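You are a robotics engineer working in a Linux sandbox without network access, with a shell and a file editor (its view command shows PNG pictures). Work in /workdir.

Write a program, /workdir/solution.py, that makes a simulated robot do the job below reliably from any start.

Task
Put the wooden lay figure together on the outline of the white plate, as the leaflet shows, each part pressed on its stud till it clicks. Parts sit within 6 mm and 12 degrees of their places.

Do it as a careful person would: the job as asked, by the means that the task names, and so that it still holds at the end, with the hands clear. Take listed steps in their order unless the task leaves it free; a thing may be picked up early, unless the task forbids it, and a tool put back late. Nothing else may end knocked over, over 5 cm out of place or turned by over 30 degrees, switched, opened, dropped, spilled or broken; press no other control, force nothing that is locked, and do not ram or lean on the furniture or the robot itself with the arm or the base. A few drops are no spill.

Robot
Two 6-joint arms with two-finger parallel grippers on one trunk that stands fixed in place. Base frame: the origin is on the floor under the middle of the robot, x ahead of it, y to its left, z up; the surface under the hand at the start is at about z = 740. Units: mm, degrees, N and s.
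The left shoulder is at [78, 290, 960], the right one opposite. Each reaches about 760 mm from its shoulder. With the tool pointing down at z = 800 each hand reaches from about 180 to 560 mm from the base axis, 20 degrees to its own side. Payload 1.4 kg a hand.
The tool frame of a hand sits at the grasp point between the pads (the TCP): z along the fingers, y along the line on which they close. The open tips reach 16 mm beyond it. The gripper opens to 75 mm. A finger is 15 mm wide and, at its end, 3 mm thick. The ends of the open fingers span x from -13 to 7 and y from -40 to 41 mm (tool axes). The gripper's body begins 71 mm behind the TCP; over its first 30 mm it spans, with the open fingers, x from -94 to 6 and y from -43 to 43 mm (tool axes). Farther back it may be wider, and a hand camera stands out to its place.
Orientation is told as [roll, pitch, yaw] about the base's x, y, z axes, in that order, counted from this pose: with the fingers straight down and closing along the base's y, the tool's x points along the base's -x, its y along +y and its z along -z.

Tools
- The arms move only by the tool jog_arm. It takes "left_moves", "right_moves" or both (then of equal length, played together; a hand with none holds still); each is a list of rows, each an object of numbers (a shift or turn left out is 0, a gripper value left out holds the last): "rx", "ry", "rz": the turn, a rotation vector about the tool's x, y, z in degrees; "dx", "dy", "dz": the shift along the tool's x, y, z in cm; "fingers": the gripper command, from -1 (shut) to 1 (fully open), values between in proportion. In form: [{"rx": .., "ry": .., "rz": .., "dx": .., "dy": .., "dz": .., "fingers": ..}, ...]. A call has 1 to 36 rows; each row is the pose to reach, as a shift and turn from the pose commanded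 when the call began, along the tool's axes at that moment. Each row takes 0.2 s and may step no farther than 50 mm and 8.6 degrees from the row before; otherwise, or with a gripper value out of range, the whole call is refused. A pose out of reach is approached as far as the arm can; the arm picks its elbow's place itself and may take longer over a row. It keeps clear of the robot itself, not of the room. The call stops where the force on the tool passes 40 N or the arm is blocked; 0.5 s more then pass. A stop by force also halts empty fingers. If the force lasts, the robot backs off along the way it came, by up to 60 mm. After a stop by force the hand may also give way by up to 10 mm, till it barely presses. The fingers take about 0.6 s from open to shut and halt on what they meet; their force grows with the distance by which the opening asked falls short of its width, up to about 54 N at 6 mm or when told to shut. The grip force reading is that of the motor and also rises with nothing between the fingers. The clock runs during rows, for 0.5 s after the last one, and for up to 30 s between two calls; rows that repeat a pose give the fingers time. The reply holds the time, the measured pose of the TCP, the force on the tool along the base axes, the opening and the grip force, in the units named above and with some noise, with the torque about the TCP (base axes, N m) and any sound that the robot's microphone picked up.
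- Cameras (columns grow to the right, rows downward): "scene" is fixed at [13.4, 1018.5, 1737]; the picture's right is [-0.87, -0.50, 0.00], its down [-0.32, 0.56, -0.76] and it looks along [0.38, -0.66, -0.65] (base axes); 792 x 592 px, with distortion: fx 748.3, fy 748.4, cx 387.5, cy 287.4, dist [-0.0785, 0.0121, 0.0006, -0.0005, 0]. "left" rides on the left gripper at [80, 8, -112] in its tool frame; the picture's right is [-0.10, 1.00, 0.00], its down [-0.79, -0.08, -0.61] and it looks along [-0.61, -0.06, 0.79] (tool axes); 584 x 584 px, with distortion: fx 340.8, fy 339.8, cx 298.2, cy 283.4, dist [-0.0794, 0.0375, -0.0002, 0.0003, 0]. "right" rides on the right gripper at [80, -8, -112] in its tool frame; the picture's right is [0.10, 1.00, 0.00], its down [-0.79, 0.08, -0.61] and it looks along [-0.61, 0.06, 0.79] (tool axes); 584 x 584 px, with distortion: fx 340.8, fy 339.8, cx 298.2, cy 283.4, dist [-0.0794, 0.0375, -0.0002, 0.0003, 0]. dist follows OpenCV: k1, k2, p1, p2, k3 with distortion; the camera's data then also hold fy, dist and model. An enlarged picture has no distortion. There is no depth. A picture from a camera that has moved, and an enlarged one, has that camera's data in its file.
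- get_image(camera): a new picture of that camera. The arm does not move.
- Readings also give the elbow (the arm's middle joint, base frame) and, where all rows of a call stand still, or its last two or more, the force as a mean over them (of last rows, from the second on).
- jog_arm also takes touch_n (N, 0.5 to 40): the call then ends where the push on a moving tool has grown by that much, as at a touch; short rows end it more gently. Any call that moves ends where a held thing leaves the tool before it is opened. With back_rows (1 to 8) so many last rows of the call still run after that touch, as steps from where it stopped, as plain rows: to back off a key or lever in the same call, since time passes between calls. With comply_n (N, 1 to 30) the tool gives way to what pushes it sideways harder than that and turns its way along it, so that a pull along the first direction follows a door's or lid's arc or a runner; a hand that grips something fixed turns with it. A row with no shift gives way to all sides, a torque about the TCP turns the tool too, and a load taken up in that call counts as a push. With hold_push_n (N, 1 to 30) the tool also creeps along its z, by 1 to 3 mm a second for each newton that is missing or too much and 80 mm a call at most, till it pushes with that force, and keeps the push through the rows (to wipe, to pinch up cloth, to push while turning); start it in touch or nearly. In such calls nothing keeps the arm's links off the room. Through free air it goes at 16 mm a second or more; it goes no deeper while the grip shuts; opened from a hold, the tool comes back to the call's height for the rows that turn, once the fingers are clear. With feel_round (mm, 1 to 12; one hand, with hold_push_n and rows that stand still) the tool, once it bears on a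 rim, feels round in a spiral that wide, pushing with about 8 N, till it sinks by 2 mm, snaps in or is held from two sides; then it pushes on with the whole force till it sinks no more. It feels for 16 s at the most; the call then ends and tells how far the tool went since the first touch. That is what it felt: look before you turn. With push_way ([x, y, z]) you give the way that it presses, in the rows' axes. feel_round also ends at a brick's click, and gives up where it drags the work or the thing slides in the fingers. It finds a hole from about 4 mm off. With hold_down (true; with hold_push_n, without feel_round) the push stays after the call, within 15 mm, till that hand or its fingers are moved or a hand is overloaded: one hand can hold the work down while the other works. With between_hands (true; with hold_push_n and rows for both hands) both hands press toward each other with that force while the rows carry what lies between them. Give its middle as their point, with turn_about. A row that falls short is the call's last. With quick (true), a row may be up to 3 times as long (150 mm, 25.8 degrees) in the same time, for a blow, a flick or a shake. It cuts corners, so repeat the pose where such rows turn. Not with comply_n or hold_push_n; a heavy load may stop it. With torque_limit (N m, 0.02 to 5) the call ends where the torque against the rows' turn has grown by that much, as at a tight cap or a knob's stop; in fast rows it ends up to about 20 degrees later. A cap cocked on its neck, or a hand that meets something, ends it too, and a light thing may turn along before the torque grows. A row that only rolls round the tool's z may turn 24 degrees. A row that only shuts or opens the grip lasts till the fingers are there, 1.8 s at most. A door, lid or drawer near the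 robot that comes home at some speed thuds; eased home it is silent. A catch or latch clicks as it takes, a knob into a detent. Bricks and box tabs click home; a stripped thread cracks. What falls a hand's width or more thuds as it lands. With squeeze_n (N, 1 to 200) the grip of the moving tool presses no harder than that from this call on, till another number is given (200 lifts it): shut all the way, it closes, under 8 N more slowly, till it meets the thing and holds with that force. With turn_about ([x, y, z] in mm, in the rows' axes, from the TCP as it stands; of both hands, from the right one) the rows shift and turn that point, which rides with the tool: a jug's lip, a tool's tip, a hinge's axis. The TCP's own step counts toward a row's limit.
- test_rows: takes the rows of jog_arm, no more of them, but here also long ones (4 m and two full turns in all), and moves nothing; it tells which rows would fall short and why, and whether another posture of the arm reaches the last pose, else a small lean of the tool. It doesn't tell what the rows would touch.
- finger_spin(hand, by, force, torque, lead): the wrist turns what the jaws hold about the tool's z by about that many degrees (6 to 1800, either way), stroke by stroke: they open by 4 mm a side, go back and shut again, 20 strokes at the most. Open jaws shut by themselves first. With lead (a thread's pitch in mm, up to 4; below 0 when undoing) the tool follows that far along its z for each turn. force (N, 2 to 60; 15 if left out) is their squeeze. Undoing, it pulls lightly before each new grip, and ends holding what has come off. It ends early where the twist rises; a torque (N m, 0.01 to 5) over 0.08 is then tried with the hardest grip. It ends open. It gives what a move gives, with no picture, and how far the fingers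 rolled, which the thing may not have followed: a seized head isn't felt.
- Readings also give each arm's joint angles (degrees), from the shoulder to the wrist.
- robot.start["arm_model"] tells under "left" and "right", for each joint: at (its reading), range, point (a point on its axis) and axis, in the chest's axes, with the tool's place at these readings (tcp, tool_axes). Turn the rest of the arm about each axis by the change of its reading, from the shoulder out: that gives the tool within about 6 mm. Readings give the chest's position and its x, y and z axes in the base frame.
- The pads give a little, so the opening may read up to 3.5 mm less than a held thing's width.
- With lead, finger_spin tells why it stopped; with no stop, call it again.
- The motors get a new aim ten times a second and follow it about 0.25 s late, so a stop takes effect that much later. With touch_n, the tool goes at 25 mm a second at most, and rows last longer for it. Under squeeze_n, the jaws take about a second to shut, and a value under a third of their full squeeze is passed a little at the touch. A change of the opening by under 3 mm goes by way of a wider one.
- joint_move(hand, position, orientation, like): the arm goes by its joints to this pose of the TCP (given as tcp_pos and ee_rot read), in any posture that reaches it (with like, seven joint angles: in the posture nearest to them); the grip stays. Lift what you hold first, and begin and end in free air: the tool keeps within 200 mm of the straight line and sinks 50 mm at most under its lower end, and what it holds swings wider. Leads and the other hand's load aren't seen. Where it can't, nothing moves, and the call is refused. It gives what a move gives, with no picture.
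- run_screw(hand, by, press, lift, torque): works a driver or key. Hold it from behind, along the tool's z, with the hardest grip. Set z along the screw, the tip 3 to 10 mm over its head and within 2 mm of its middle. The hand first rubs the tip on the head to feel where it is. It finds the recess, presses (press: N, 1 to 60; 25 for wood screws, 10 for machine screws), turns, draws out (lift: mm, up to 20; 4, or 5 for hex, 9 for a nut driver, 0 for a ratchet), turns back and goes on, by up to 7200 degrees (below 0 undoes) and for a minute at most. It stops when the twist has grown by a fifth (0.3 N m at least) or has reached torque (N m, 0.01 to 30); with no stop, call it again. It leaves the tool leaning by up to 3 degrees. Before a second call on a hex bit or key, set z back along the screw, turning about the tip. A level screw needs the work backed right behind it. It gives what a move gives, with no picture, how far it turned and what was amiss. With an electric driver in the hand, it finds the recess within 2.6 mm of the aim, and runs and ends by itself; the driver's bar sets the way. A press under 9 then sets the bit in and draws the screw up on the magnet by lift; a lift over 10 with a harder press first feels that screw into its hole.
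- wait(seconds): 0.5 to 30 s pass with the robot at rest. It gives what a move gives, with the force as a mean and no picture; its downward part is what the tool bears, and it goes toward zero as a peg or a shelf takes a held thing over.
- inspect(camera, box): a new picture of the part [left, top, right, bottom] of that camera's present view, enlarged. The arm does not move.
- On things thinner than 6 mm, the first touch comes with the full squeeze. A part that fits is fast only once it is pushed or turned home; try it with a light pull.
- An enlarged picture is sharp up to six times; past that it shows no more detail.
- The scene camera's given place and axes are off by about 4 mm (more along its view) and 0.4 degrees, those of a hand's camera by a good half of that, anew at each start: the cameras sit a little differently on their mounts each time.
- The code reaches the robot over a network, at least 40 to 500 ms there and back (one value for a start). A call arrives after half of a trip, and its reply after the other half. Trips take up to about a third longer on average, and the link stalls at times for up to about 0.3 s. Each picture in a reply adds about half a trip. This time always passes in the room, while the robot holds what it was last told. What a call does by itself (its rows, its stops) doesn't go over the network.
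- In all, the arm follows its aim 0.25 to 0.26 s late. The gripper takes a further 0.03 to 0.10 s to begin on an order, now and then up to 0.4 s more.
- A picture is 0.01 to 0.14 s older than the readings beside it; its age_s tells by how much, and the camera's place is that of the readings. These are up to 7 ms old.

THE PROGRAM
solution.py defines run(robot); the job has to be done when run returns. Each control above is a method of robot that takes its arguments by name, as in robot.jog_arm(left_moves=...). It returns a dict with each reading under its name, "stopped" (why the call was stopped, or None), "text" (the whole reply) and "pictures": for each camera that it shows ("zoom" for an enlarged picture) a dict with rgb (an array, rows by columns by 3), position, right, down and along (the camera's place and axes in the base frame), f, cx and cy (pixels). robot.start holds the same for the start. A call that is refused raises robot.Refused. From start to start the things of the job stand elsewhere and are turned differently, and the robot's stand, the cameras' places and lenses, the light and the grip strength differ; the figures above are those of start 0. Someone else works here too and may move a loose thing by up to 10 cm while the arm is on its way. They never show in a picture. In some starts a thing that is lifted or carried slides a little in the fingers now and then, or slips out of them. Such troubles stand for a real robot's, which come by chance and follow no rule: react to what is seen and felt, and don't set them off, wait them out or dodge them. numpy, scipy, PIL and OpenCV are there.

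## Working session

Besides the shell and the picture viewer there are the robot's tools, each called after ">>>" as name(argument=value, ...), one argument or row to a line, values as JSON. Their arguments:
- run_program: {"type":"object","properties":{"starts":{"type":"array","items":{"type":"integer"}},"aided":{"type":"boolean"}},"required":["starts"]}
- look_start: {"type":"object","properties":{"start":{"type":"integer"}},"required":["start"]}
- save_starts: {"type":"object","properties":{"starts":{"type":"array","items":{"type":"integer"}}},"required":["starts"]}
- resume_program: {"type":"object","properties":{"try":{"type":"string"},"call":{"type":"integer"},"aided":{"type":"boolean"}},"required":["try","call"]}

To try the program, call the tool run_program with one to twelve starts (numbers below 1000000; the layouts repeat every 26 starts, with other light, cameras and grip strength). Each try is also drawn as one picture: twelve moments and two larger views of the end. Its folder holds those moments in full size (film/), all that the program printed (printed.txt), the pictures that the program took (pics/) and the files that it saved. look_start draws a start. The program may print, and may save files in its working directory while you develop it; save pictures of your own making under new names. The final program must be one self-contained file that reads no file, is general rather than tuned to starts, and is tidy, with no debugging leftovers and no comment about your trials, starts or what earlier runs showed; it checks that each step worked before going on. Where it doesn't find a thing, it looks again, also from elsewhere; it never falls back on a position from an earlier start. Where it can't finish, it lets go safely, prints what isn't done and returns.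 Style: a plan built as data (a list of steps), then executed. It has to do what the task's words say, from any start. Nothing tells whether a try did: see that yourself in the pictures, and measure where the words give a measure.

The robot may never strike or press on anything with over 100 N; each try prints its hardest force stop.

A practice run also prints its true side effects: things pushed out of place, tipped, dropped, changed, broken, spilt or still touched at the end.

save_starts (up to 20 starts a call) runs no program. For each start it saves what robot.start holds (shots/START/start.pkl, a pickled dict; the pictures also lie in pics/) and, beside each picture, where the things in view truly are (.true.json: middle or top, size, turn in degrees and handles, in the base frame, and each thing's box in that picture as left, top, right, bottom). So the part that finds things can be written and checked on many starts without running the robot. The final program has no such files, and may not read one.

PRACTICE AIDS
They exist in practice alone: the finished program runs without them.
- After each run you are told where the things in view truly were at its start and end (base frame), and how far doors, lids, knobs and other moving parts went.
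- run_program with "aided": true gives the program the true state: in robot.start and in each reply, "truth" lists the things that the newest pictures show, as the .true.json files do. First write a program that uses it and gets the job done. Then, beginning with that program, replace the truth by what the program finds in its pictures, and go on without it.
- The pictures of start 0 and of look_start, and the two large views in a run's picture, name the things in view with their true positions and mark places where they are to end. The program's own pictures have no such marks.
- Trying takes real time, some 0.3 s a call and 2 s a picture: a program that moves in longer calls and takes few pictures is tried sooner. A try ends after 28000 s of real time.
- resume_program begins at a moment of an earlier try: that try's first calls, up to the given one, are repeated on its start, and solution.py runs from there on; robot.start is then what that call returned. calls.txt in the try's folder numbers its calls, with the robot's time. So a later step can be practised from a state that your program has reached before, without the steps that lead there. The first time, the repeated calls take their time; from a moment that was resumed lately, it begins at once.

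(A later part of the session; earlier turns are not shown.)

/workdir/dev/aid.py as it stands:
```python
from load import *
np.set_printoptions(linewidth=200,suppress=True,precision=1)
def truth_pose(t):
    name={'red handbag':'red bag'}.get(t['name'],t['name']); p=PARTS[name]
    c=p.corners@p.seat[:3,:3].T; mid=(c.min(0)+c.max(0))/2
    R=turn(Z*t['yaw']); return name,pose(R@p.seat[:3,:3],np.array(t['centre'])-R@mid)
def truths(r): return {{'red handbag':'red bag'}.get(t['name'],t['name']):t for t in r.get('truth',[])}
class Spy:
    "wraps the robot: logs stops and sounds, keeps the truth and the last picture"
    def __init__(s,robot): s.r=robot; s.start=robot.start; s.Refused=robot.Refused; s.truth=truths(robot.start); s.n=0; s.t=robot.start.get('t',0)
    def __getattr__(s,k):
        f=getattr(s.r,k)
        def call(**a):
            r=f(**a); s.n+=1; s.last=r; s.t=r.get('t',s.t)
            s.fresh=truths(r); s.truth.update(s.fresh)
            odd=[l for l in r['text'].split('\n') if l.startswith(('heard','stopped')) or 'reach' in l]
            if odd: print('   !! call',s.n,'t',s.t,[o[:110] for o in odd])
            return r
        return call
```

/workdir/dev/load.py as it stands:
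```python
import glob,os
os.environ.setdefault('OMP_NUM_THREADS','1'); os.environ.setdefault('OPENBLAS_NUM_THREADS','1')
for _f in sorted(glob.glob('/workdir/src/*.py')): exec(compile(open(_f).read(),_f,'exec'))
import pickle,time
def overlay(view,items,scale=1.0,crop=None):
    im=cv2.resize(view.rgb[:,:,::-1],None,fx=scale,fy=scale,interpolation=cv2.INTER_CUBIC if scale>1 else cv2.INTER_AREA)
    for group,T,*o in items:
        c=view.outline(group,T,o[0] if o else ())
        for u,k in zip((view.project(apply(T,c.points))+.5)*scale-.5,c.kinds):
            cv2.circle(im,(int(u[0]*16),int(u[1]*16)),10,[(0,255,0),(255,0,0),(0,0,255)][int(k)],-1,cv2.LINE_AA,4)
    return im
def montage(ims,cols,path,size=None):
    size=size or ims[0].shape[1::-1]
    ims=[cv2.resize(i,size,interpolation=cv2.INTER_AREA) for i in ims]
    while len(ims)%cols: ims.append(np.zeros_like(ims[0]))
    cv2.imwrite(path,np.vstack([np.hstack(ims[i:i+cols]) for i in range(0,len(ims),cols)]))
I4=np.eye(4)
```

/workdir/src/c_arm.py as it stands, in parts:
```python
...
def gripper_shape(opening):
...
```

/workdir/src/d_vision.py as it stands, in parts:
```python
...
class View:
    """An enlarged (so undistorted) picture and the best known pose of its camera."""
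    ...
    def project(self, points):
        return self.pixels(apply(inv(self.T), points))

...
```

>>> run_program(
  starts=[0,2,5,6,7,9,10],
  aided=true,
)

```text
start 0: the program ran to its end; ended at 44 s after 52 calls; force stops 0; side effects: none; picture: runs/016_start0/film.png
truly, at the start (base frame, mm): wooden pelvis middle [662.0, -299.0, 759.0], turned -72.0 degrees; wooden waist middle [484.0, -369.0, 755.0], turned 173.0 degrees; wooden chest middle [641.0, 499.0, 760.0], turned -8.0 degrees; wooden neck middle [329.0, 247.0, 751.0], turned 127.0 degrees; wooden head middle [490.0, 382.0, 760.0], turned -28.0 degrees; pale thigh middle [402.0, 306.0, 759.0], turned -171.0 degrees; pale shin middle [402.0, 186.0, 758.0], turned -177.0 degrees; pale foot middle [660.0, 395.0, 757.0], turned 156.0 degrees; pale upper arm middle [393.0, 416.0, 758.0], turned -170.0 degrees; pale forearm middle [355.0, 122.0, 757.0], turned -26.0 degrees; pale hand middle [402.0, 245.0, 757.0], turned 180.0 degrees; dark thigh middle [604.0, -205.0, 759.0], turned 155.0 degrees; dark shin middle [512.0, -260.0, 758.0], turned -93.0 degrees; dark foot middle [410.0, 55.0, 757.0], turned 164.0 degrees; dark upper arm middle [324.0, -106.0, 749.0], turned -143.0 degrees; dark forearm middle [431.0, -295.0, 757.0], turned -39.0 degrees
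truly, at the end (base frame, mm): wooden pelvis middle [662.0, -299.0, 759.0], turned -72.0 degrees; wooden waist middle [484.0, -369.0, 755.0], turned 173.0 degrees; wooden chest middle [641.0, 499.0, 760.0], turned -8.0 degrees; wooden neck middle [329.0, 247.0, 751.0], turned 127.0 degrees; wooden head middle [490.0, 382.0, 760.0], turned -28.0 degrees; pale thigh middle [402.0, 306.0, 759.0], turned -171.0 degrees; pale shin middle [402.0, 186.0, 758.0], turned -177.0 degrees; pale foot middle [660.0, 395.0, 757.0], turned 156.0 degrees; pale upper arm middle [393.0, 416.0, 758.0], turned -170.0 degrees; pale forearm middle [355.0, 122.0, 757.0], turned -26.0 degrees; pale hand middle [402.0, 245.0, 757.0], turned 180.0 degrees; dark thigh middle [604.0, -205.0, 759.0], turned 155.0 degrees; dark shin middle [512.0, -260.0, 758.0], turned -93.0 degrees; dark foot middle [410.0, 55.0, 757.0], turned 164.0 degrees; dark upper arm middle [324.0, -106.0, 749.0], turned -143.0 degrees; dark forearm middle [431.0, -295.0, 757.0], turned -39.0 degrees
plate 0.9219629927594529 [577.9  96.  -90.1]
  left share 0.99 seen 3196 [-1.7 -3.6  2.7 -4.  -6.6  3.9]
  left share 0.97 seen 2502 [0.2 0.2 0.3 0.4 0.9 0.5]
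  view [ 270.1  178.1 1033.2] 20.0 14.0
  left share 0.77 seen 3420 [-0.1 -0.3  0.1  3.2  2.4  3.6]
  view [ 268.4  437.3 1033.2] 20.0 13.0
  left share 0.72 seen 3274 [-0.4 -0.6  0.1  3.3  1.9  1.8]
  view [ 464.1  437.1 1021.7] 25.0 18.0
  left share 0.94 seen 2018 [-0.1 -0.  -0.1 -0.1 -1.3 -0.5]
  right share 0.98 seen 3390 [-1.7 -1.8  1.9 -6.  -2.8  6.1]
  right share 0.97 seen 2672 [-0.1 -0.2 -0.4  0.8 -4.3 -0.8]
  view [ 276.7   -6.9 1032.2] 20.0 15.0
  right share 0.87 seen 3501 [ 0.1 -0.3  0.2  0.3 -0.2  1.7]
  view [ 268.4 -246.3 1032.2] 20.0 17.0
  right share 0.78 seen 3238 [ 0.2 -0.1 -0.  -2.   1.1 -2.5]
  view [ 464.2 -246.5 1020.7] 25.0 26.0
  right share 0.94 seen 1826 [ 0.   0.1  0.  -0.7  1.3 -0.9]
16 16 {'red bag', 'dark hand'}

start 2: the program ran to its end; ended at 45 s after 52 calls; force stops 0; side effects: none; picture: runs/016_start2/film.png
truly, at the start (base frame, mm): wooden pelvis middle [626.0, -394.0, 759.0], turned 127.0 degrees; wooden waist middle [402.0, -438.0, 758.0], turned 5.0 degrees; wooden chest middle [652.0, 309.0, 757.0], turned 95.0 degrees; wooden neck middle [398.0, 422.0, 757.0], turned 81.0 degrees; wooden head middle [483.0, 408.0, 760.0], turned 55.0 degrees; pale thigh middle [544.0, 404.0, 759.0], turned 86.0 degrees; pale shin middle [352.0, 86.0, 758.0], turned -177.0 degrees; pale foot middle [518.0, 281.0, 757.0], turned -84.0 degrees; pale upper arm middle [352.0, 265.0, 758.0], turned -144.0 degrees; pale forearm middle [273.0, 55.0, 748.0], turned -87.0 degrees; pale hand middle [352.0, 145.0, 757.0], turned -180.0 degrees; dark thigh middle [352.0, -166.0, 759.0], turned 162.0 degrees; dark shin middle [312.0, -274.0, 758.0], turned 6.0 degrees; dark foot middle [361.0, -27.0, 757.0], turned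 22.0 degrees; dark upper arm middle [352.0, -105.0, 758.0], turned 141.0 degrees; dark forearm middle [308.0, -396.0, 757.0], turned 121.0 degrees
truly, at the end (base frame, mm): wooden pelvis middle [626.0, -394.0, 759.0], turned 127.0 degrees; wooden waist middle [402.0, -438.0, 758.0], turned 5.0 degrees; wooden chest middle [652.0, 309.0, 757.0], turned 95.0 degrees; wooden neck middle [398.0, 422.0, 757.0], turned 81.0 degrees; wooden head middle [483.0, 408.0, 760.0], turned 55.0 degrees; pale thigh middle [544.0, 404.0, 759.0], turned 86.0 degrees; pale shin middle [352.0, 86.0, 758.0], turned -177.0 degrees; pale foot middle [518.0, 281.0, 757.0], turned -84.0 degrees; pale upper arm middle [352.0, 265.0, 758.0], turned -144.0 degrees; pale forearm middle [273.0, 55.0, 748.0], turned -87.0 degrees; pale hand middle [352.0, 145.0, 757.0], turned -180.0 degrees; dark thigh middle [352.0, -166.0, 759.0], turned 162.0 degrees; dark shin middle [312.0, -274.0, 758.0], turned 6.0 degrees; dark foot middle [361.0, -27.0, 757.0], turned 22.0 degrees; dark upper arm middle [352.0, -105.0, 758.0], turned 141.0 degrees; dark forearm middle [308.0, -396.0, 757.0], turned 121.0 degrees
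plate 0.8930008045052292 [520.8  -5.5 -90.1]
  left share 0.99 seen 3222 [-1.3  0.2  0.1 -8.4 -3.4 -1.5]
  left share 0.98 seen 2392 [ 0.1 -0.2  0.1  0.9  0.5  1.7]
  view [ 218.5   96.1 1032.9] 20.0 15.0
  left share 0.63 seen 3348 [-0.1  0.1 -0.1  1.9 -2.7  3.2]
  view [ 187.6  335.3 1021.4] 25.0 12.0
  left share 0.61 seen 3366 [ 0.  -0.9 -0.1 -1.9 -2.   0.7]
  view [ 431.9  334.7 1032.9] 20.0 17.0
  left share 0.92 seen 1912 [-0.2  0.2  0.  -1.3 -0.7 -1. ]
  right share 0.99 seen 3279 [  0.4  -3.2   0.4 -10.2   2.2  -0.2]
  right share 0.98 seen 2308 [-0.3  0.1 -0.2 -1.2 -2.1 -0.9]
  view [ 218.3 -107.6 1032.3] 20.0 14.0
  right share 0.80 seen 3490 [ 0.1 -0.2 -0.   1.6  0.4  0.2]
  view [ 185.6 -346.6 1020.7] 25.0 12.0
  right share 0.69 seen 3369 [ 0.5 -0.1  0.1  0.   0.5 -0.5]
  view [ 429.8 -347.1 1032.3] 20.0 14.0
  right share 0.93 seen 1905 [ 0.2  0.  -0.1 -0.7 -0.1 -0.5]
16 16 {'red bag', 'dark hand'}

start 5: the program ran to its end; ended at 57 s after 52 calls; force stops 0; side effects: none; picture: runs/016_start5/film.png
truly, at the start (base frame, mm): wooden pelvis middle [652.0, -205.0, 759.0], turned -66.0 degrees; wooden waist middle [640.0, -300.0, 758.0], turned 158.0 degrees; wooden chest middle [706.0, 485.0, 760.0], turned -157.0 degrees; wooden neck middle [364.0, 330.0, 748.0], turned 86.0 degrees; wooden head middle [544.0, 502.0, 760.0], turned 149.0 degrees; pale thigh middle [564.0, 423.0, 759.0], turned -166.0 degrees; pale shin middle [430.0, 501.0, 758.0], turned 158.0 degrees; pale foot middle [518.0, 595.0, 748.0], turned -95.0 degrees; pale upper arm middle [381.0, 177.0, 755.0], turned -17.0 degrees; pale forearm middle [492.0, 148.0, 757.0], turned 109.0 degrees; pale hand middle [452.0, 245.0, 757.0], turned -180.0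 degrees; dark thigh middle [452.0, -66.0, 759.0], turned 162.0 degrees; dark shin middle [544.0, -382.0, 755.0], turned -93.0 degrees; dark foot middle [405.0, -137.0, 757.0], turned -89.0 degrees; dark upper arm middle [476.0, 36.0, 758.0], turned -136.0 degrees; dark forearm middle [551.0, -241.0, 757.0], turned -22.0 degrees
truly, at the end (base frame, mm): wooden pelvis middle [652.0, -205.0, 759.0], turned -66.0 degrees; wooden waist middle [640.0, -300.0, 758.0], turned 158.0 degrees; wooden chest middle [706.0, 485.0, 760.0], turned -157.0 degrees; wooden neck middle [364.0, 330.0, 748.0], turned 86.0 degrees; wooden head middle [544.0, 502.0, 760.0], turned 149.0 degrees; pale thigh middle [564.0, 423.0, 759.0], turned -166.0 degrees; pale shin middle [430.0, 501.0, 758.0], turned 158.0 degrees; pale foot middle [518.0, 595.0, 748.0], turned -95.0 degrees; pale upper arm middle [381.0, 177.0, 755.0], turned -17.0 degrees; pale forearm middle [492.0, 148.0, 757.0], turned 109.0 degrees; pale hand middle [452.0, 245.0, 757.0], turned -180.0 degrees; dark thigh middle [452.0, -66.0, 759.0], turned 162.0 degrees; dark shin middle [544.0, -382.0, 755.0], turned -93.0 degrees; dark foot middle [405.0, -137.0, 757.0], turned -89.0 degrees; dark upper arm middle [476.0, 36.0, 758.0], turned -136.0 degrees; dark forearm middle [551.0, -241.0, 757.0], turned -22.0 degrees
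plate 0.9296057924376508 [630.1  94.1 -89.9]
  left share 0.98 seen 3170 [ 4.3  0.2 -2.4 -4.6 -6.3  1. ]
  left share 0.96 seen 2696 [ 0.1  0.1  0.3 -0.   2.8 -2.7]
  view [ 346.6  171.1 1042.4] 15.0 14.0
  left share 0.71 seen 3230 [ 0.1 -0.1  0.1  0.7  2.3 -0.2]
  view [ 319.5  434.6 1033. ] 20.0 20.0
  left share 0.60 seen 3045 [-0.7  0.8  0.  -3.4 -0.8 -5.6]
  view [ 515.2  434.8 1021.5] 25.0 15.0
  left share 0.90 seen 1779 [-0.1  0.   0.  -1.2 -0.6 -0.5]
  right share 0.94 seen 3274 [-2.2 -0.2  2.7 -2.4 -6.6 -2.4]
  right share 0.94 seen 2834 [ 0.3 -0.5 -0.3  1.5 -4.2  0.9]
  view [ 297.9    7.5 1020.4] 25.0 19.0
  right share 0.60 seen 3423 [-0.   0.   0.1 -0.2 -1.2 -0.7]
  view [ 320.  -247.4 1032. ] 20.0 19.0
  right share 0.70 seen 3285 [ 0.3 -0.2 -0.  -1.6  1.2 -0.2]
  view [ 515.8 -247.2 1020.4] 25.0 20.0
  right share 0.93 seen 1778 [ 0.   0.  -0.  -1.   0.9 -0.4]
16 16 {'dark hand', 'red bag'}

start 6: the program ran to its end; ended at 48 s after 52 calls; force stops 0; side effects: none; picture: runs/016_start6/film.png
truly, at the start (base frame, mm): wooden pelvis middle [674.0, -403.0, 759.0], turned 8.0 degrees; wooden waist middle [587.0, -442.0, 758.0], turned -133.0 degrees; wooden chest middle [662.0, 210.0, 760.0], turned -179.0 degrees; wooden neck middle [650.0, 324.0, 757.0], turned 20.0 degrees; wooden head middle [592.0, 432.0, 751.0], turned 125.0 degrees; pale thigh middle [464.0, 332.0, 759.0], turned 87.0 degrees; pale shin middle [466.0, -76.0, 758.0], turned 24.0 degrees; pale foot middle [362.0, 15.0, 750.0], turned -92.0 degrees; pale upper arm middle [536.0, 263.0, 758.0], turned -91.0 degrees; pale forearm middle [367.0, 143.0, 748.0], turned 80.0 degrees; pale hand middle [452.0, 45.0, 757.0], turned -180.0 degrees; dark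 thigh middle [452.0, -266.0, 759.0], turned 162.0 degrees; dark shin middle [461.0, -388.0, 758.0], turned -13.0 degrees; dark foot middle [460.0, -145.0, 757.0], turned 164.0 degrees; dark upper arm middle [483.0, 127.0, 758.0], turned 1.0 degrees; dark forearm middle [381.0, -463.0, 754.0], turned 37.0 degrees
truly, at the end (base frame, mm): wooden pelvis middle [674.0, -403.0, 759.0], turned 8.0 degrees; wooden waist middle [587.0, -442.0, 758.0], turned -133.0 degrees; wooden chest middle [662.0, 210.0, 760.0], turned -179.0 degrees; wooden neck middle [650.0, 324.0, 757.0], turned 20.0 degrees; wooden head middle [592.0, 432.0, 751.0], turned 125.0 degrees; pale thigh middle [464.0, 332.0, 759.0], turned 87.0 degrees; pale shin middle [466.0, -76.0, 758.0], turned 24.0 degrees; pale foot middle [362.0, 15.0, 750.0], turned -92.0 degrees; pale upper arm middle [536.0, 263.0, 758.0], turned -91.0 degrees; pale forearm middle [367.0, 143.0, 748.0], turned 80.0 degrees; pale hand middle [452.0, 45.0, 757.0], turned -180.0 degrees; dark thigh middle [452.0, -266.0, 759.0], turned 162.0 degrees; dark shin middle [461.0, -388.0, 758.0], turned -13.0 degrees; dark foot middle [460.0, -145.0, 757.0], turned 164.0 degrees; dark upper arm middle [483.0, 127.0, 758.0], turned 1.0 degrees; dark forearm middle [381.0, -463.0, 754.0], turned 37.0 degrees
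plate 0.7570394207562349 [ 624.  -102.4  -90. ]
  left share 0.97 seen 3202 [ 1.2  2.4 -1.4 -3.9  6.  -5.4]
  left share 0.95 seen 3088 [-0.1 -0.5  0.3  0.7  4.   1.8]
  view [ 322.2    0.6 1032.9] 20.0 16.0
  left share 0.86 seen 3302 [ 0.1  0.2 -0.1 -2.5  1.1 -2.8]
  view [ 339.4  239.8 1042.2] 15.0 14.0
  left share 0.82 seen 3171 [-0.2 -0.2  0.3 -0.4  0.5  1.4]
  view [ 509.9  239.8 1021.4] 25.0 23.0
  left share 0.95 seen 1893 [-0.1 -0.1 -0.1 -0.5 -1.5  0.7]
  right share 1.00 seen 3216 [ -1.6   3.    0.6 -10.8  -2.8  -1.5]
  right share 0.98 seen 2600 [-0.2  0.3 -0.3  0.7 -3.2 -1. ]
  view [ 340.4 -164.  1042. ] 15.0 15.0
  right share 0.90 seen 3224 [-0.  -0.2  0.1 -0.4 -2.  -1.1]
  view [ 340.4 -444.  1042. ] 15.0 14.0
  right share 0.88 seen 3182 [ 0.6  0.1 -0.2 -1.8 -0.8 -3.3]
  view [ 511.  -444.  1021.3] 25.0 18.0
  right share 0.96 seen 1818 [ 0.1  0.1  0.   0.2  1.  -1. ]
16 16 {'dark hand', 'red bag'}

start 7: the program ran to its end; ended at 72 s after 52 calls; force stops 0; side effects: none; picture: runs/016_start7/film.png
truly, at the start (base frame, mm): wooden pelvis middle [629.0, -390.0, 759.0], turned 138.0 degrees; wooden waist middle [350.0, -452.0, 758.0], turned 117.0 degrees; wooden chest middle [537.0, 495.0, 751.0], turned -126.0 degrees; wooden neck middle [416.0, 454.0, 751.0], turned 32.0 degrees; wooden head middle [651.0, 317.0, 754.0], turned 26.0 degrees; pale thigh middle [518.0, 284.0, 759.0], turned -7.0 degrees; pale shin middle [352.0, 86.0, 758.0], turned -177.0 degrees; pale foot middle [458.0, 373.0, 757.0], turned -34.0 degrees; pale upper arm middle [341.0, 421.0, 758.0], turned 80.0 degrees; pale forearm middle [258.0, 111.0, 748.0], turned 74.0 degrees; pale hand middle [352.0, 145.0, 757.0], turned -180.0 degrees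; dark thigh middle [396.0, -342.0, 759.0], turned 89.0 degrees; dark shin middle [311.0, -322.0, 758.0], turned 103.0 degrees; dark foot middle [312.0, -26.0, 757.0], turned -26.0 degrees; dark upper arm middle [352.0, -105.0, 758.0], turned 141.0 degrees; dark forearm middle [519.0, -407.0, 757.0], turned 178.0 degrees
truly, at the end (base frame, mm): wooden pelvis middle [629.0, -390.0, 759.0], turned 138.0 degrees; wooden waist middle [350.0, -452.0, 758.0], turned 117.0 degrees; wooden chest middle [537.0, 495.0, 751.0], turned -126.0 degrees; wooden neck middle [416.0, 454.0, 751.0], turned 32.0 degrees; wooden head middle [651.0, 317.0, 754.0], turned 26.0 degrees; pale thigh middle [518.0, 284.0, 759.0], turned -7.0 degrees; pale shin middle [352.0, 86.0, 758.0], turned -177.0 degrees; pale foot middle [458.0, 373.0, 757.0], turned -34.0 degrees; pale upper arm middle [341.0, 421.0, 758.0], turned 80.0 degrees; pale forearm middle [258.0, 111.0, 748.0], turned 74.0 degrees; pale hand middle [352.0, 145.0, 757.0], turned -180.0 degrees; dark thigh middle [396.0, -342.0, 759.0], turned 89.0 degrees; dark shin middle [311.0, -322.0, 758.0], turned 103.0 degrees; dark upper arm middle [352.0, -105.0, 758.0], turned 141.0 degrees; dark forearm middle [519.0, -407.0, 757.0], turned 178.0 degrees; dark hand middle [288.0, -233.0, 756.0], turned -169.0 degrees
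plate 0.7755430410297667 [534.2 -10.7 -89.7]
  left share 0.98 seen 3308 [-3.9  1.6 -1.8  0.1 -9.6  0.3]
  left share 0.96 seen 2390 [-0.3 -0.5  0.4 -0.4  4.6  2.9]
  view [ 225.7   69.6 1033.3] 20.0 14.0
  left share 0.61 seen 3192 [ 0.9  0.4 -0.1 -2.3 -3.3 -8.9]
  view [ 197.8  328.6 1021.7] 25.0 13.0
  left share 0.52 seen 3360 [ 0.1 -1.4  0.1  0.8 -1.5  2.8]
  view [ 442.1  330.  1033.3] 20.0 17.0
  left share 0.88 seen 1998 [-0.2  0.3  0.1 -1.9 -0.5 -1.6]
  right share 1.00 seen 2918 [ -2.5   2.   -4.1   8.2 -16.1  -4.5]
  right share 0.99 seen 2199 [-0.6  0.3 -0.1  1.3  0.4  0.5]
  view [ 227.1  -94.2 1032.8] 20.0 16.0
  right share 0.87 seen 3340 [ 0.1 -0.3  0.1 -0.3 -4.5  1.2]
  view [ 226.6 -353.5 1032.8] 20.0 12.0
  right share 0.84 seen 3268 [ 0.2 -0.4 -0.2  3.  -1.9 -0. ]
  view [ 446.6 -352.2 1032.8] 20.0 21.0
  right share 0.97 seen 1860 [ 0.1 -0.  -0.2 -0.4 -0.4 -0.1]
16 16 {'red bag', 'dark hand'}

start 9: the program ran to its end; ended at 49 s after 52 calls; force stops 0; side effects: none; picture: runs/016_start9/film.png
truly, at the start (base frame, mm): wooden pelvis middle [620.0, -386.0, 759.0], turned 61.0 degrees; wooden waist middle [609.0, -243.0, 758.0], turned -80.0 degrees; wooden chest middle [612.0, 360.0, 760.0], turned -179.0 degrees; wooden neck middle [478.0, 344.0, 757.0], turned 162.0 degrees; wooden head middle [575.0, 563.0, 751.0], turned -166.0 degrees; pale thigh middle [587.0, 456.0, 759.0], turned 173.0 degrees; pale shin middle [375.0, 263.0, 758.0], turned 129.0 degrees; pale foot middle [736.0, 400.0, 749.0], turned -100.0 degrees; pale upper arm middle [337.0, 364.0, 757.0], turned -84.0 degrees; pale forearm middle [442.0, -19.0, 757.0], turned 101.0 degrees; pale hand middle [402.0, 195.0, 757.0], turned -180.0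 degrees; dark thigh middle [350.0, -119.0, 759.0], turned 32.0 degrees; dark shin middle [419.0, -289.0, 758.0], turned 72.0 degrees; dark foot middle [329.0, -26.0, 748.0], turned 80.0 degrees; dark upper arm middle [511.0, -275.0, 758.0], turned 91.0 degrees; dark forearm middle [324.0, -301.0, 748.0], turned 79.0 degrees
truly, at the end (base frame, mm): wooden pelvis middle [620.0, -386.0, 759.0], turned 61.0 degrees; wooden waist middle [609.0, -243.0, 758.0], turned -80.0 degrees; wooden chest middle [612.0, 360.0, 760.0], turned -179.0 degrees; wooden neck middle [478.0, 344.0, 757.0], turned 162.0 degrees; wooden head middle [575.0, 563.0, 751.0], turned -166.0 degrees; pale thigh middle [587.0, 456.0, 759.0], turned 173.0 degrees; pale shin middle [375.0, 263.0, 758.0], turned 129.0 degrees; pale foot middle [736.0, 400.0, 749.0], turned -100.0 degrees; pale upper arm middle [337.0, 364.0, 757.0], turned -84.0 degrees; pale forearm middle [442.0, -19.0, 757.0], turned 101.0 degrees; pale hand middle [402.0, 195.0, 757.0], turned -180.0 degrees; dark thigh middle [350.0, -119.0, 759.0], turned 32.0 degrees; dark shin middle [419.0, -289.0, 758.0], turned 72.0 degrees; dark foot middle [329.0, -26.0, 748.0], turned 80.0 degrees; dark upper arm middle [511.0, -275.0, 758.0], turned 91.0 degrees; dark forearm middle [324.0, -301.0, 748.0], turned 79.0 degrees
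plate 0.8821399839098955 [577.4  43.6 -89.8]
  left share 0.98 seen 3303 [-0.7 -0.3  1.4 -4.5 -5.   1. ]
  left share 0.96 seen 2670 [0.2 0.  0.3 1.6 2.4 0.5]
  view [ 266.9  103.9 1032.9] 20.0 14.0
  left share 0.66 seen 3374 [ 0.1 -0.2  0.  -0.2 -0.9  0.6]
  view [ 266.   383.9 1032.9] 20.0 16.0
  left share 0.52 seen 3260 [-0.4  0.3  0.   2.   2.8 -0.2]
  view [ 461.7  384.6 1021.3] 25.0 25.0
  left share 0.87 seen 1930 [-0.2  0.  -0.1 -1.  -1.4 -0.5]
  right share 0.99 seen 3135 [ 0.9  1.8 -2.6  3.5 -9.2 -5.9]
  right share 0.98 seen 2734 [-0.1  0.2 -0.3  1.   0.3  1.3]
  view [ 270.4  -39.4 1032.5] 20.0 14.0
  right share 0.90 seen 3362 [-0.2  0.1  0.1 -2.1 -0.2 -0.6]
  view [ 269.1 -298.7 1032.5] 20.0 16.0
  right share 0.87 seen 3282 [ 0.1 -0.5 -0.1  4.3 -1.8  2.9]
  view [ 489.1 -298.  1032.5] 20.0 14.0
  right share 0.96 seen 1629 [ 0.  -0.1  0.1  0.2  1.6  0.4]
16 16 {'dark hand', 'red bag'}

start 10: the program ran to its end; ended at 49 s after 52 calls; force stops 0; side effects: none; picture: runs/016_start10/film.png
truly, at the start (base frame, mm): wooden pelvis middle [598.0, -402.0, 759.0], turned -179.0 degrees; wooden waist middle [692.0, -369.0, 754.0], turned -101.0 degrees; wooden chest middle [620.0, 253.0, 760.0], turned 8.0 degrees; wooden neck middle [600.0, 446.0, 748.0], turned 178.0 degrees; wooden head middle [540.0, 256.0, 760.0], turned -101.0 degrees; pale thigh middle [412.0, 368.0, 759.0], turned -176.0 degrees; pale shin middle [402.0, -17.0, 758.0], turned 119.0 degrees; pale foot middle [389.0, 284.0, 757.0], turned 100.0 degrees; pale upper arm middle [338.0, 161.0, 757.0], turned -109.0 degrees; pale forearm middle [327.0, -35.0, 749.0], turned 113.0 degrees; pale hand middle [402.0, 95.0, 757.0], turned 180.0 degrees;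 dark thigh middle [412.0, -266.0, 759.0], turned 146.0 degrees; dark shin middle [511.0, -368.0, 758.0], turned 116.0 degrees; dark foot middle [330.0, -180.0, 751.0], turned -36.0 degrees; dark upper arm middle [447.0, -492.0, 758.0], turned 158.0 degrees; dark forearm middle [319.0, -389.0, 748.0], turned 131.0 degrees
truly, at the end (base frame, mm): wooden pelvis middle [598.0, -402.0, 759.0], turned -179.0 degrees; wooden waist middle [692.0, -369.0, 754.0], turned -101.0 degrees; wooden chest middle [620.0, 253.0, 760.0], turned 8.0 degrees; wooden neck middle [600.0, 446.0, 748.0], turned 178.0 degrees; wooden head middle [540.0, 256.0, 760.0], turned -101.0 degrees; pale thigh middle [412.0, 368.0, 759.0], turned -176.0 degrees; pale shin middle [402.0, -17.0, 758.0], turned 119.0 degrees; pale foot middle [389.0, 284.0, 757.0], turned 100.0 degrees; pale upper arm middle [338.0, 161.0, 757.0], turned -109.0 degrees; pale forearm middle [327.0, -35.0, 749.0], turned 113.0 degrees; pale hand middle [402.0, 95.0, 757.0], turned 180.0 degrees; dark thigh middle [412.0, -266.0, 759.0], turned 146.0 degrees; dark shin middle [511.0, -368.0, 758.0], turned 116.0 degrees; dark foot middle [330.0, -180.0, 751.0], turned -36.0 degrees; dark upper arm middle [447.0, -492.0, 758.0], turned 158.0 degrees; dark forearm middle [319.0, -389.0, 748.0], turned 131.0 degrees
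plate 0.910699919549477 [578.4 -41.7 -90.2]
  left share 0.98 seen 3208 [ 0.8 -0.3 -2.1 -3.  10.2 -0.2]
  left share 0.97 seen 2682 [-0.2 -0.2  0.4  0.4  4.3  0.5]
  view [ 270.1   41.4 1032.7] 20.0 14.0
  left share 0.88 seen 3310 [ 0.2 -0.1 -0.1 -0.7 -0.2 -1.3]
  view [ 269.   300.5 1032.7] 20.0 16.0
  left share 0.83 seen 3267 [-0.3 -0.1  0.1 -0.5  0.4  0.2]
  view [ 464.7  299.8 1021.1] 25.0 26.0
  left share 0.94 seen 1902 [-0.1 -0.  -0.1 -0.1 -1.6 -0. ]
  right share 0.99 seen 3243 [-1.3  0.1  2.9  2.5 10.   0. ]
  right share 0.98 seen 2282 [ 0.  -0.1 -0.3 -0.9 -1.6 -0.6]
  view [ 268.6 -101.9 1032.5] 20.0 15.0
  right share 0.89 seen 3270 [-0.2 -0.1  0.2 -1.6  3.8 -2.6]
  view [ 267.6 -381.9 1032.5] 20.0 16.0
  right share 0.86 seen 3264 [ 0.4  0.2 -0.2 -3.1 -0.5 -3.9]
  view [ 463.4 -382.5 1021. ] 25.0 25.0
  right share 0.95 seen 1862 [ 0.  -0.1 -0.1 -0.7 -0.6  0.1]
16 16 {'red bag', 'dark hand'}
```

```bash
cd /workdir; ls -la --time-style=full-iso runs/016_start*/survey.pkl | awk '{print $7,$9}'
```

```text
04:38:28.606914305 runs/016_start0/survey.pkl
04:38:57.078915346 runs/016_start10/survey.pkl
04:38:26.970914246 runs/016_start2/survey.pkl
04:38:36.950914610 runs/016_start5/survey.pkl
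04:38:32.122914434 runs/016_start6/survey.pkl
04:39:14.506915983 runs/016_start7/survey.pkl
04:38:58.854915411 runs/016_start9/survey.pkl
```

```bash
cd /workdir; cat > tmp/q2.py <<'E'
import sys; sys.path.insert(0,'dev')
from aid import *
D=pickle.load(open('runs/016_start7/survey.pkl','rb'))
ims=[]
for h,pic,T,m,w in D['views']:
    v=View(pic,T); v.blind=[(gripper_shape(round(w)),inv(m))]; print(pic['rgb'].shape,pic['f'],pic['cx'],pic['cy'])
    ims.append(overlay(v,[([(PLATE,I4)],D['plate'])]))
montage(ims,3,'tmp/p0.png')
E
python tmp/q2.py
```

```text
(584, 584, 3) 326.3 298.6 282.8
(584, 584, 3) 326.3 298.6 282.8
(584, 584, 3) 326.3 298.6 282.8
(584, 584, 3) 326.3 298.6 282.8
(584, 584, 3) 326.3 298.6 282.8
(584, 584, 3) 326.3 298.6 282.8
```

View /workdir/tmp/p0.png

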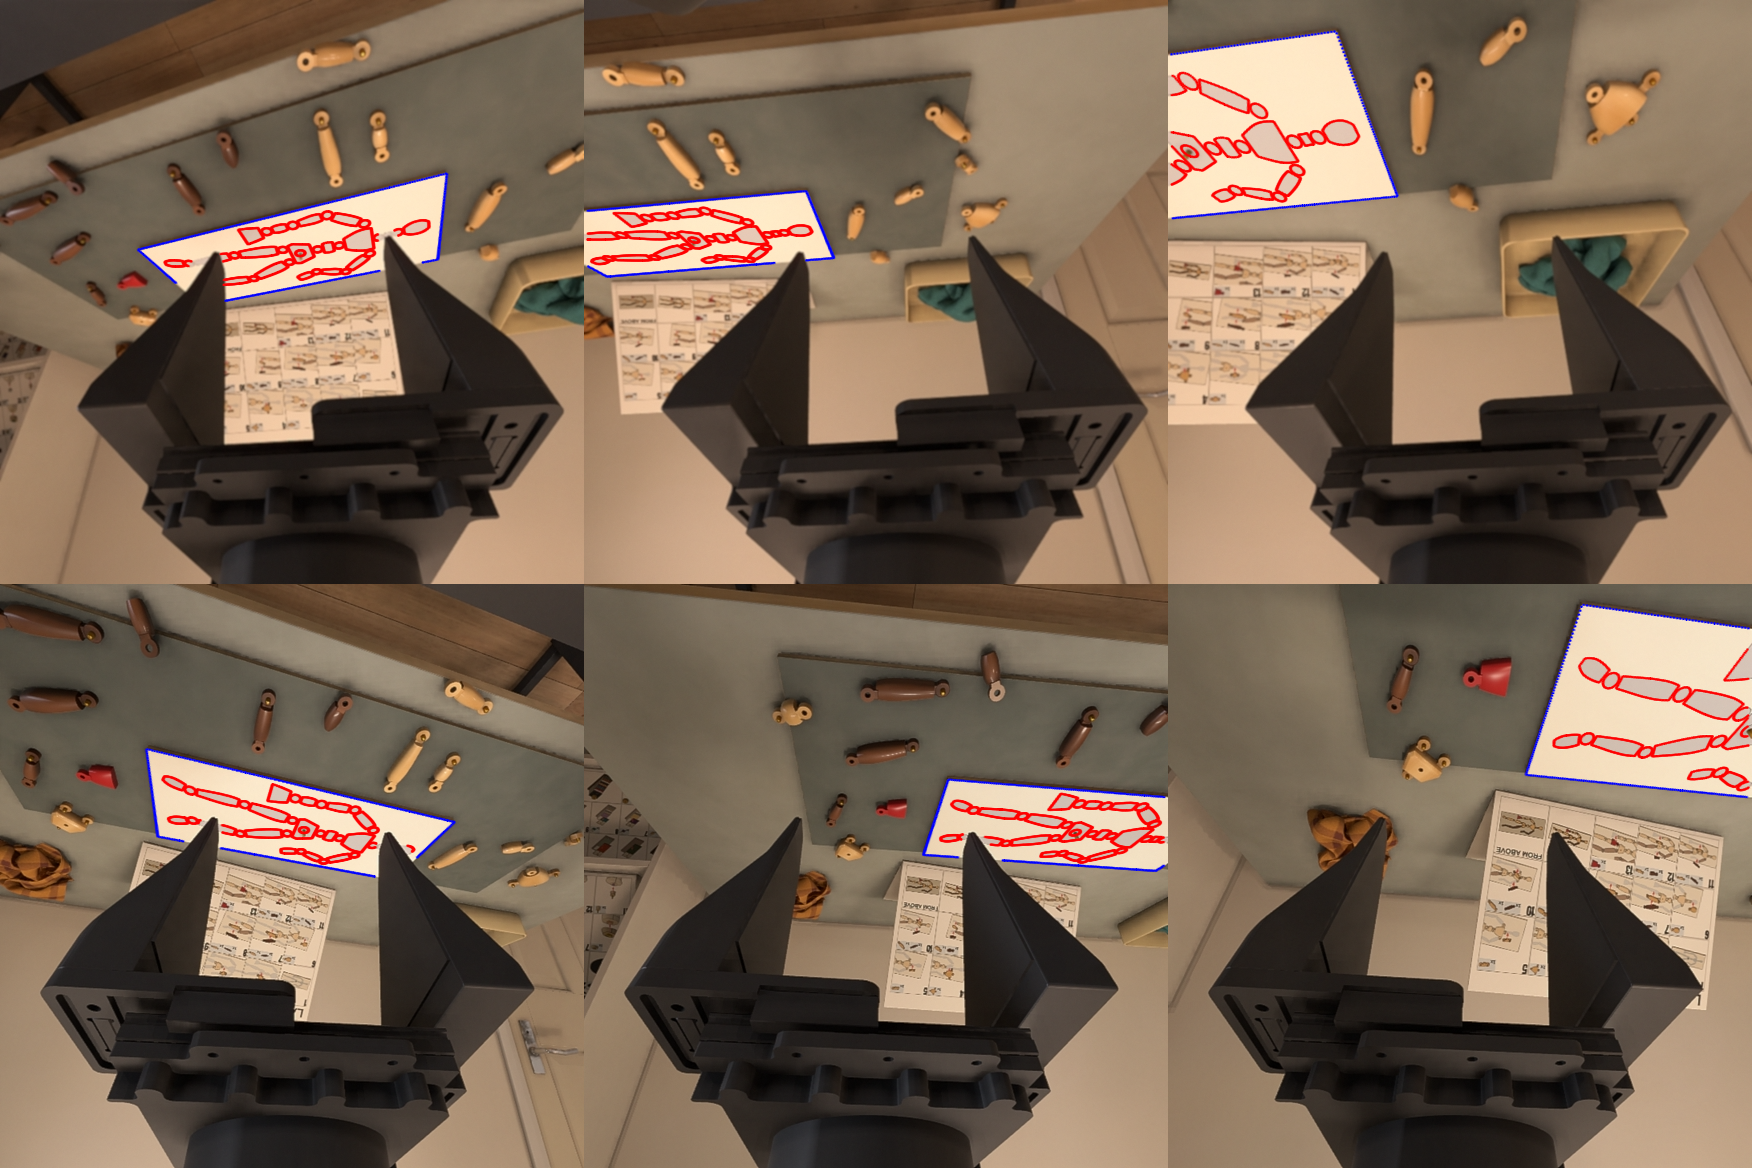

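```bash
cd /workdir; cat > tmp/q3.py <<'E'
import sys,glob; sys.path.insert(0,'dev')
from aid import *
pts=[];ims=[]
for f in sorted(glob.glob('runs/01[56]_start*/survey.pkl')):
    D=pickle.load(open(f,'rb'))
    row=[]
    for n,pic,T in D['zooms']:
        v=View(pic,T); t=cv2.GaussianBlur(v.tone,(0,0),1.5)
        c=np.stack([t[...,0]-t[...,1],t[...,1]-t[...,2]],-1); bg=np.median(c.reshape(-1,2),0); c-=bg
        u=v.project(np.array(D['truth'][n]['centre'],float)).astype(int); 
        w=c[max(u[1]-14,0):u[1]+14,max(u[0]-14,0):u[0]+14].reshape(-1,2)
        pts.append((PARTS[n].colour,*np.median(w,0)))
        if n in('dark foot','pale foot') and len(ims)<24: ims+= [np.hstack([v.rgb[:,:,::-1],np.dstack([np.clip(x*300+80,0,255).astype(np.uint8) for x in (c[...,0]*0,c[...,1],c[...,0])]),cv2.cvtColor(np.clip((c[...,0]*1.0+c[...,1]*.45)*500+50,0,255).astype(np.uint8),cv2.COLOR_GRAY2BGR)])]
for col in ('pale','dark'):
    a=np.array([p[1:] for p in pts if p[0]==col]); print(col,np.percentile(a,[0,5,50,95,100],axis=0).T.round(2).tolist(),np.percentile(np.degrees(np.arctan2(a[:,1],a[:,0])),[0,5,50,95,100]))
montage(ims,3,'tmp/p0.png',(600,200))
E
python tmp/q3.py
```

```text
pale [[0.0, 0.05, 0.22, 0.26, 0.3], [-0.01, 0.11, 0.3, 0.37, 0.38]] [-69.9  44.6  54.2  62.4  74.7]
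dark [[0.03, 0.23, 0.37, 0.44, 0.47], [0.01, 0.07, 0.2, 0.31, 0.34]] [ 7.3 15.4 28.5 34.7 39.5]
```

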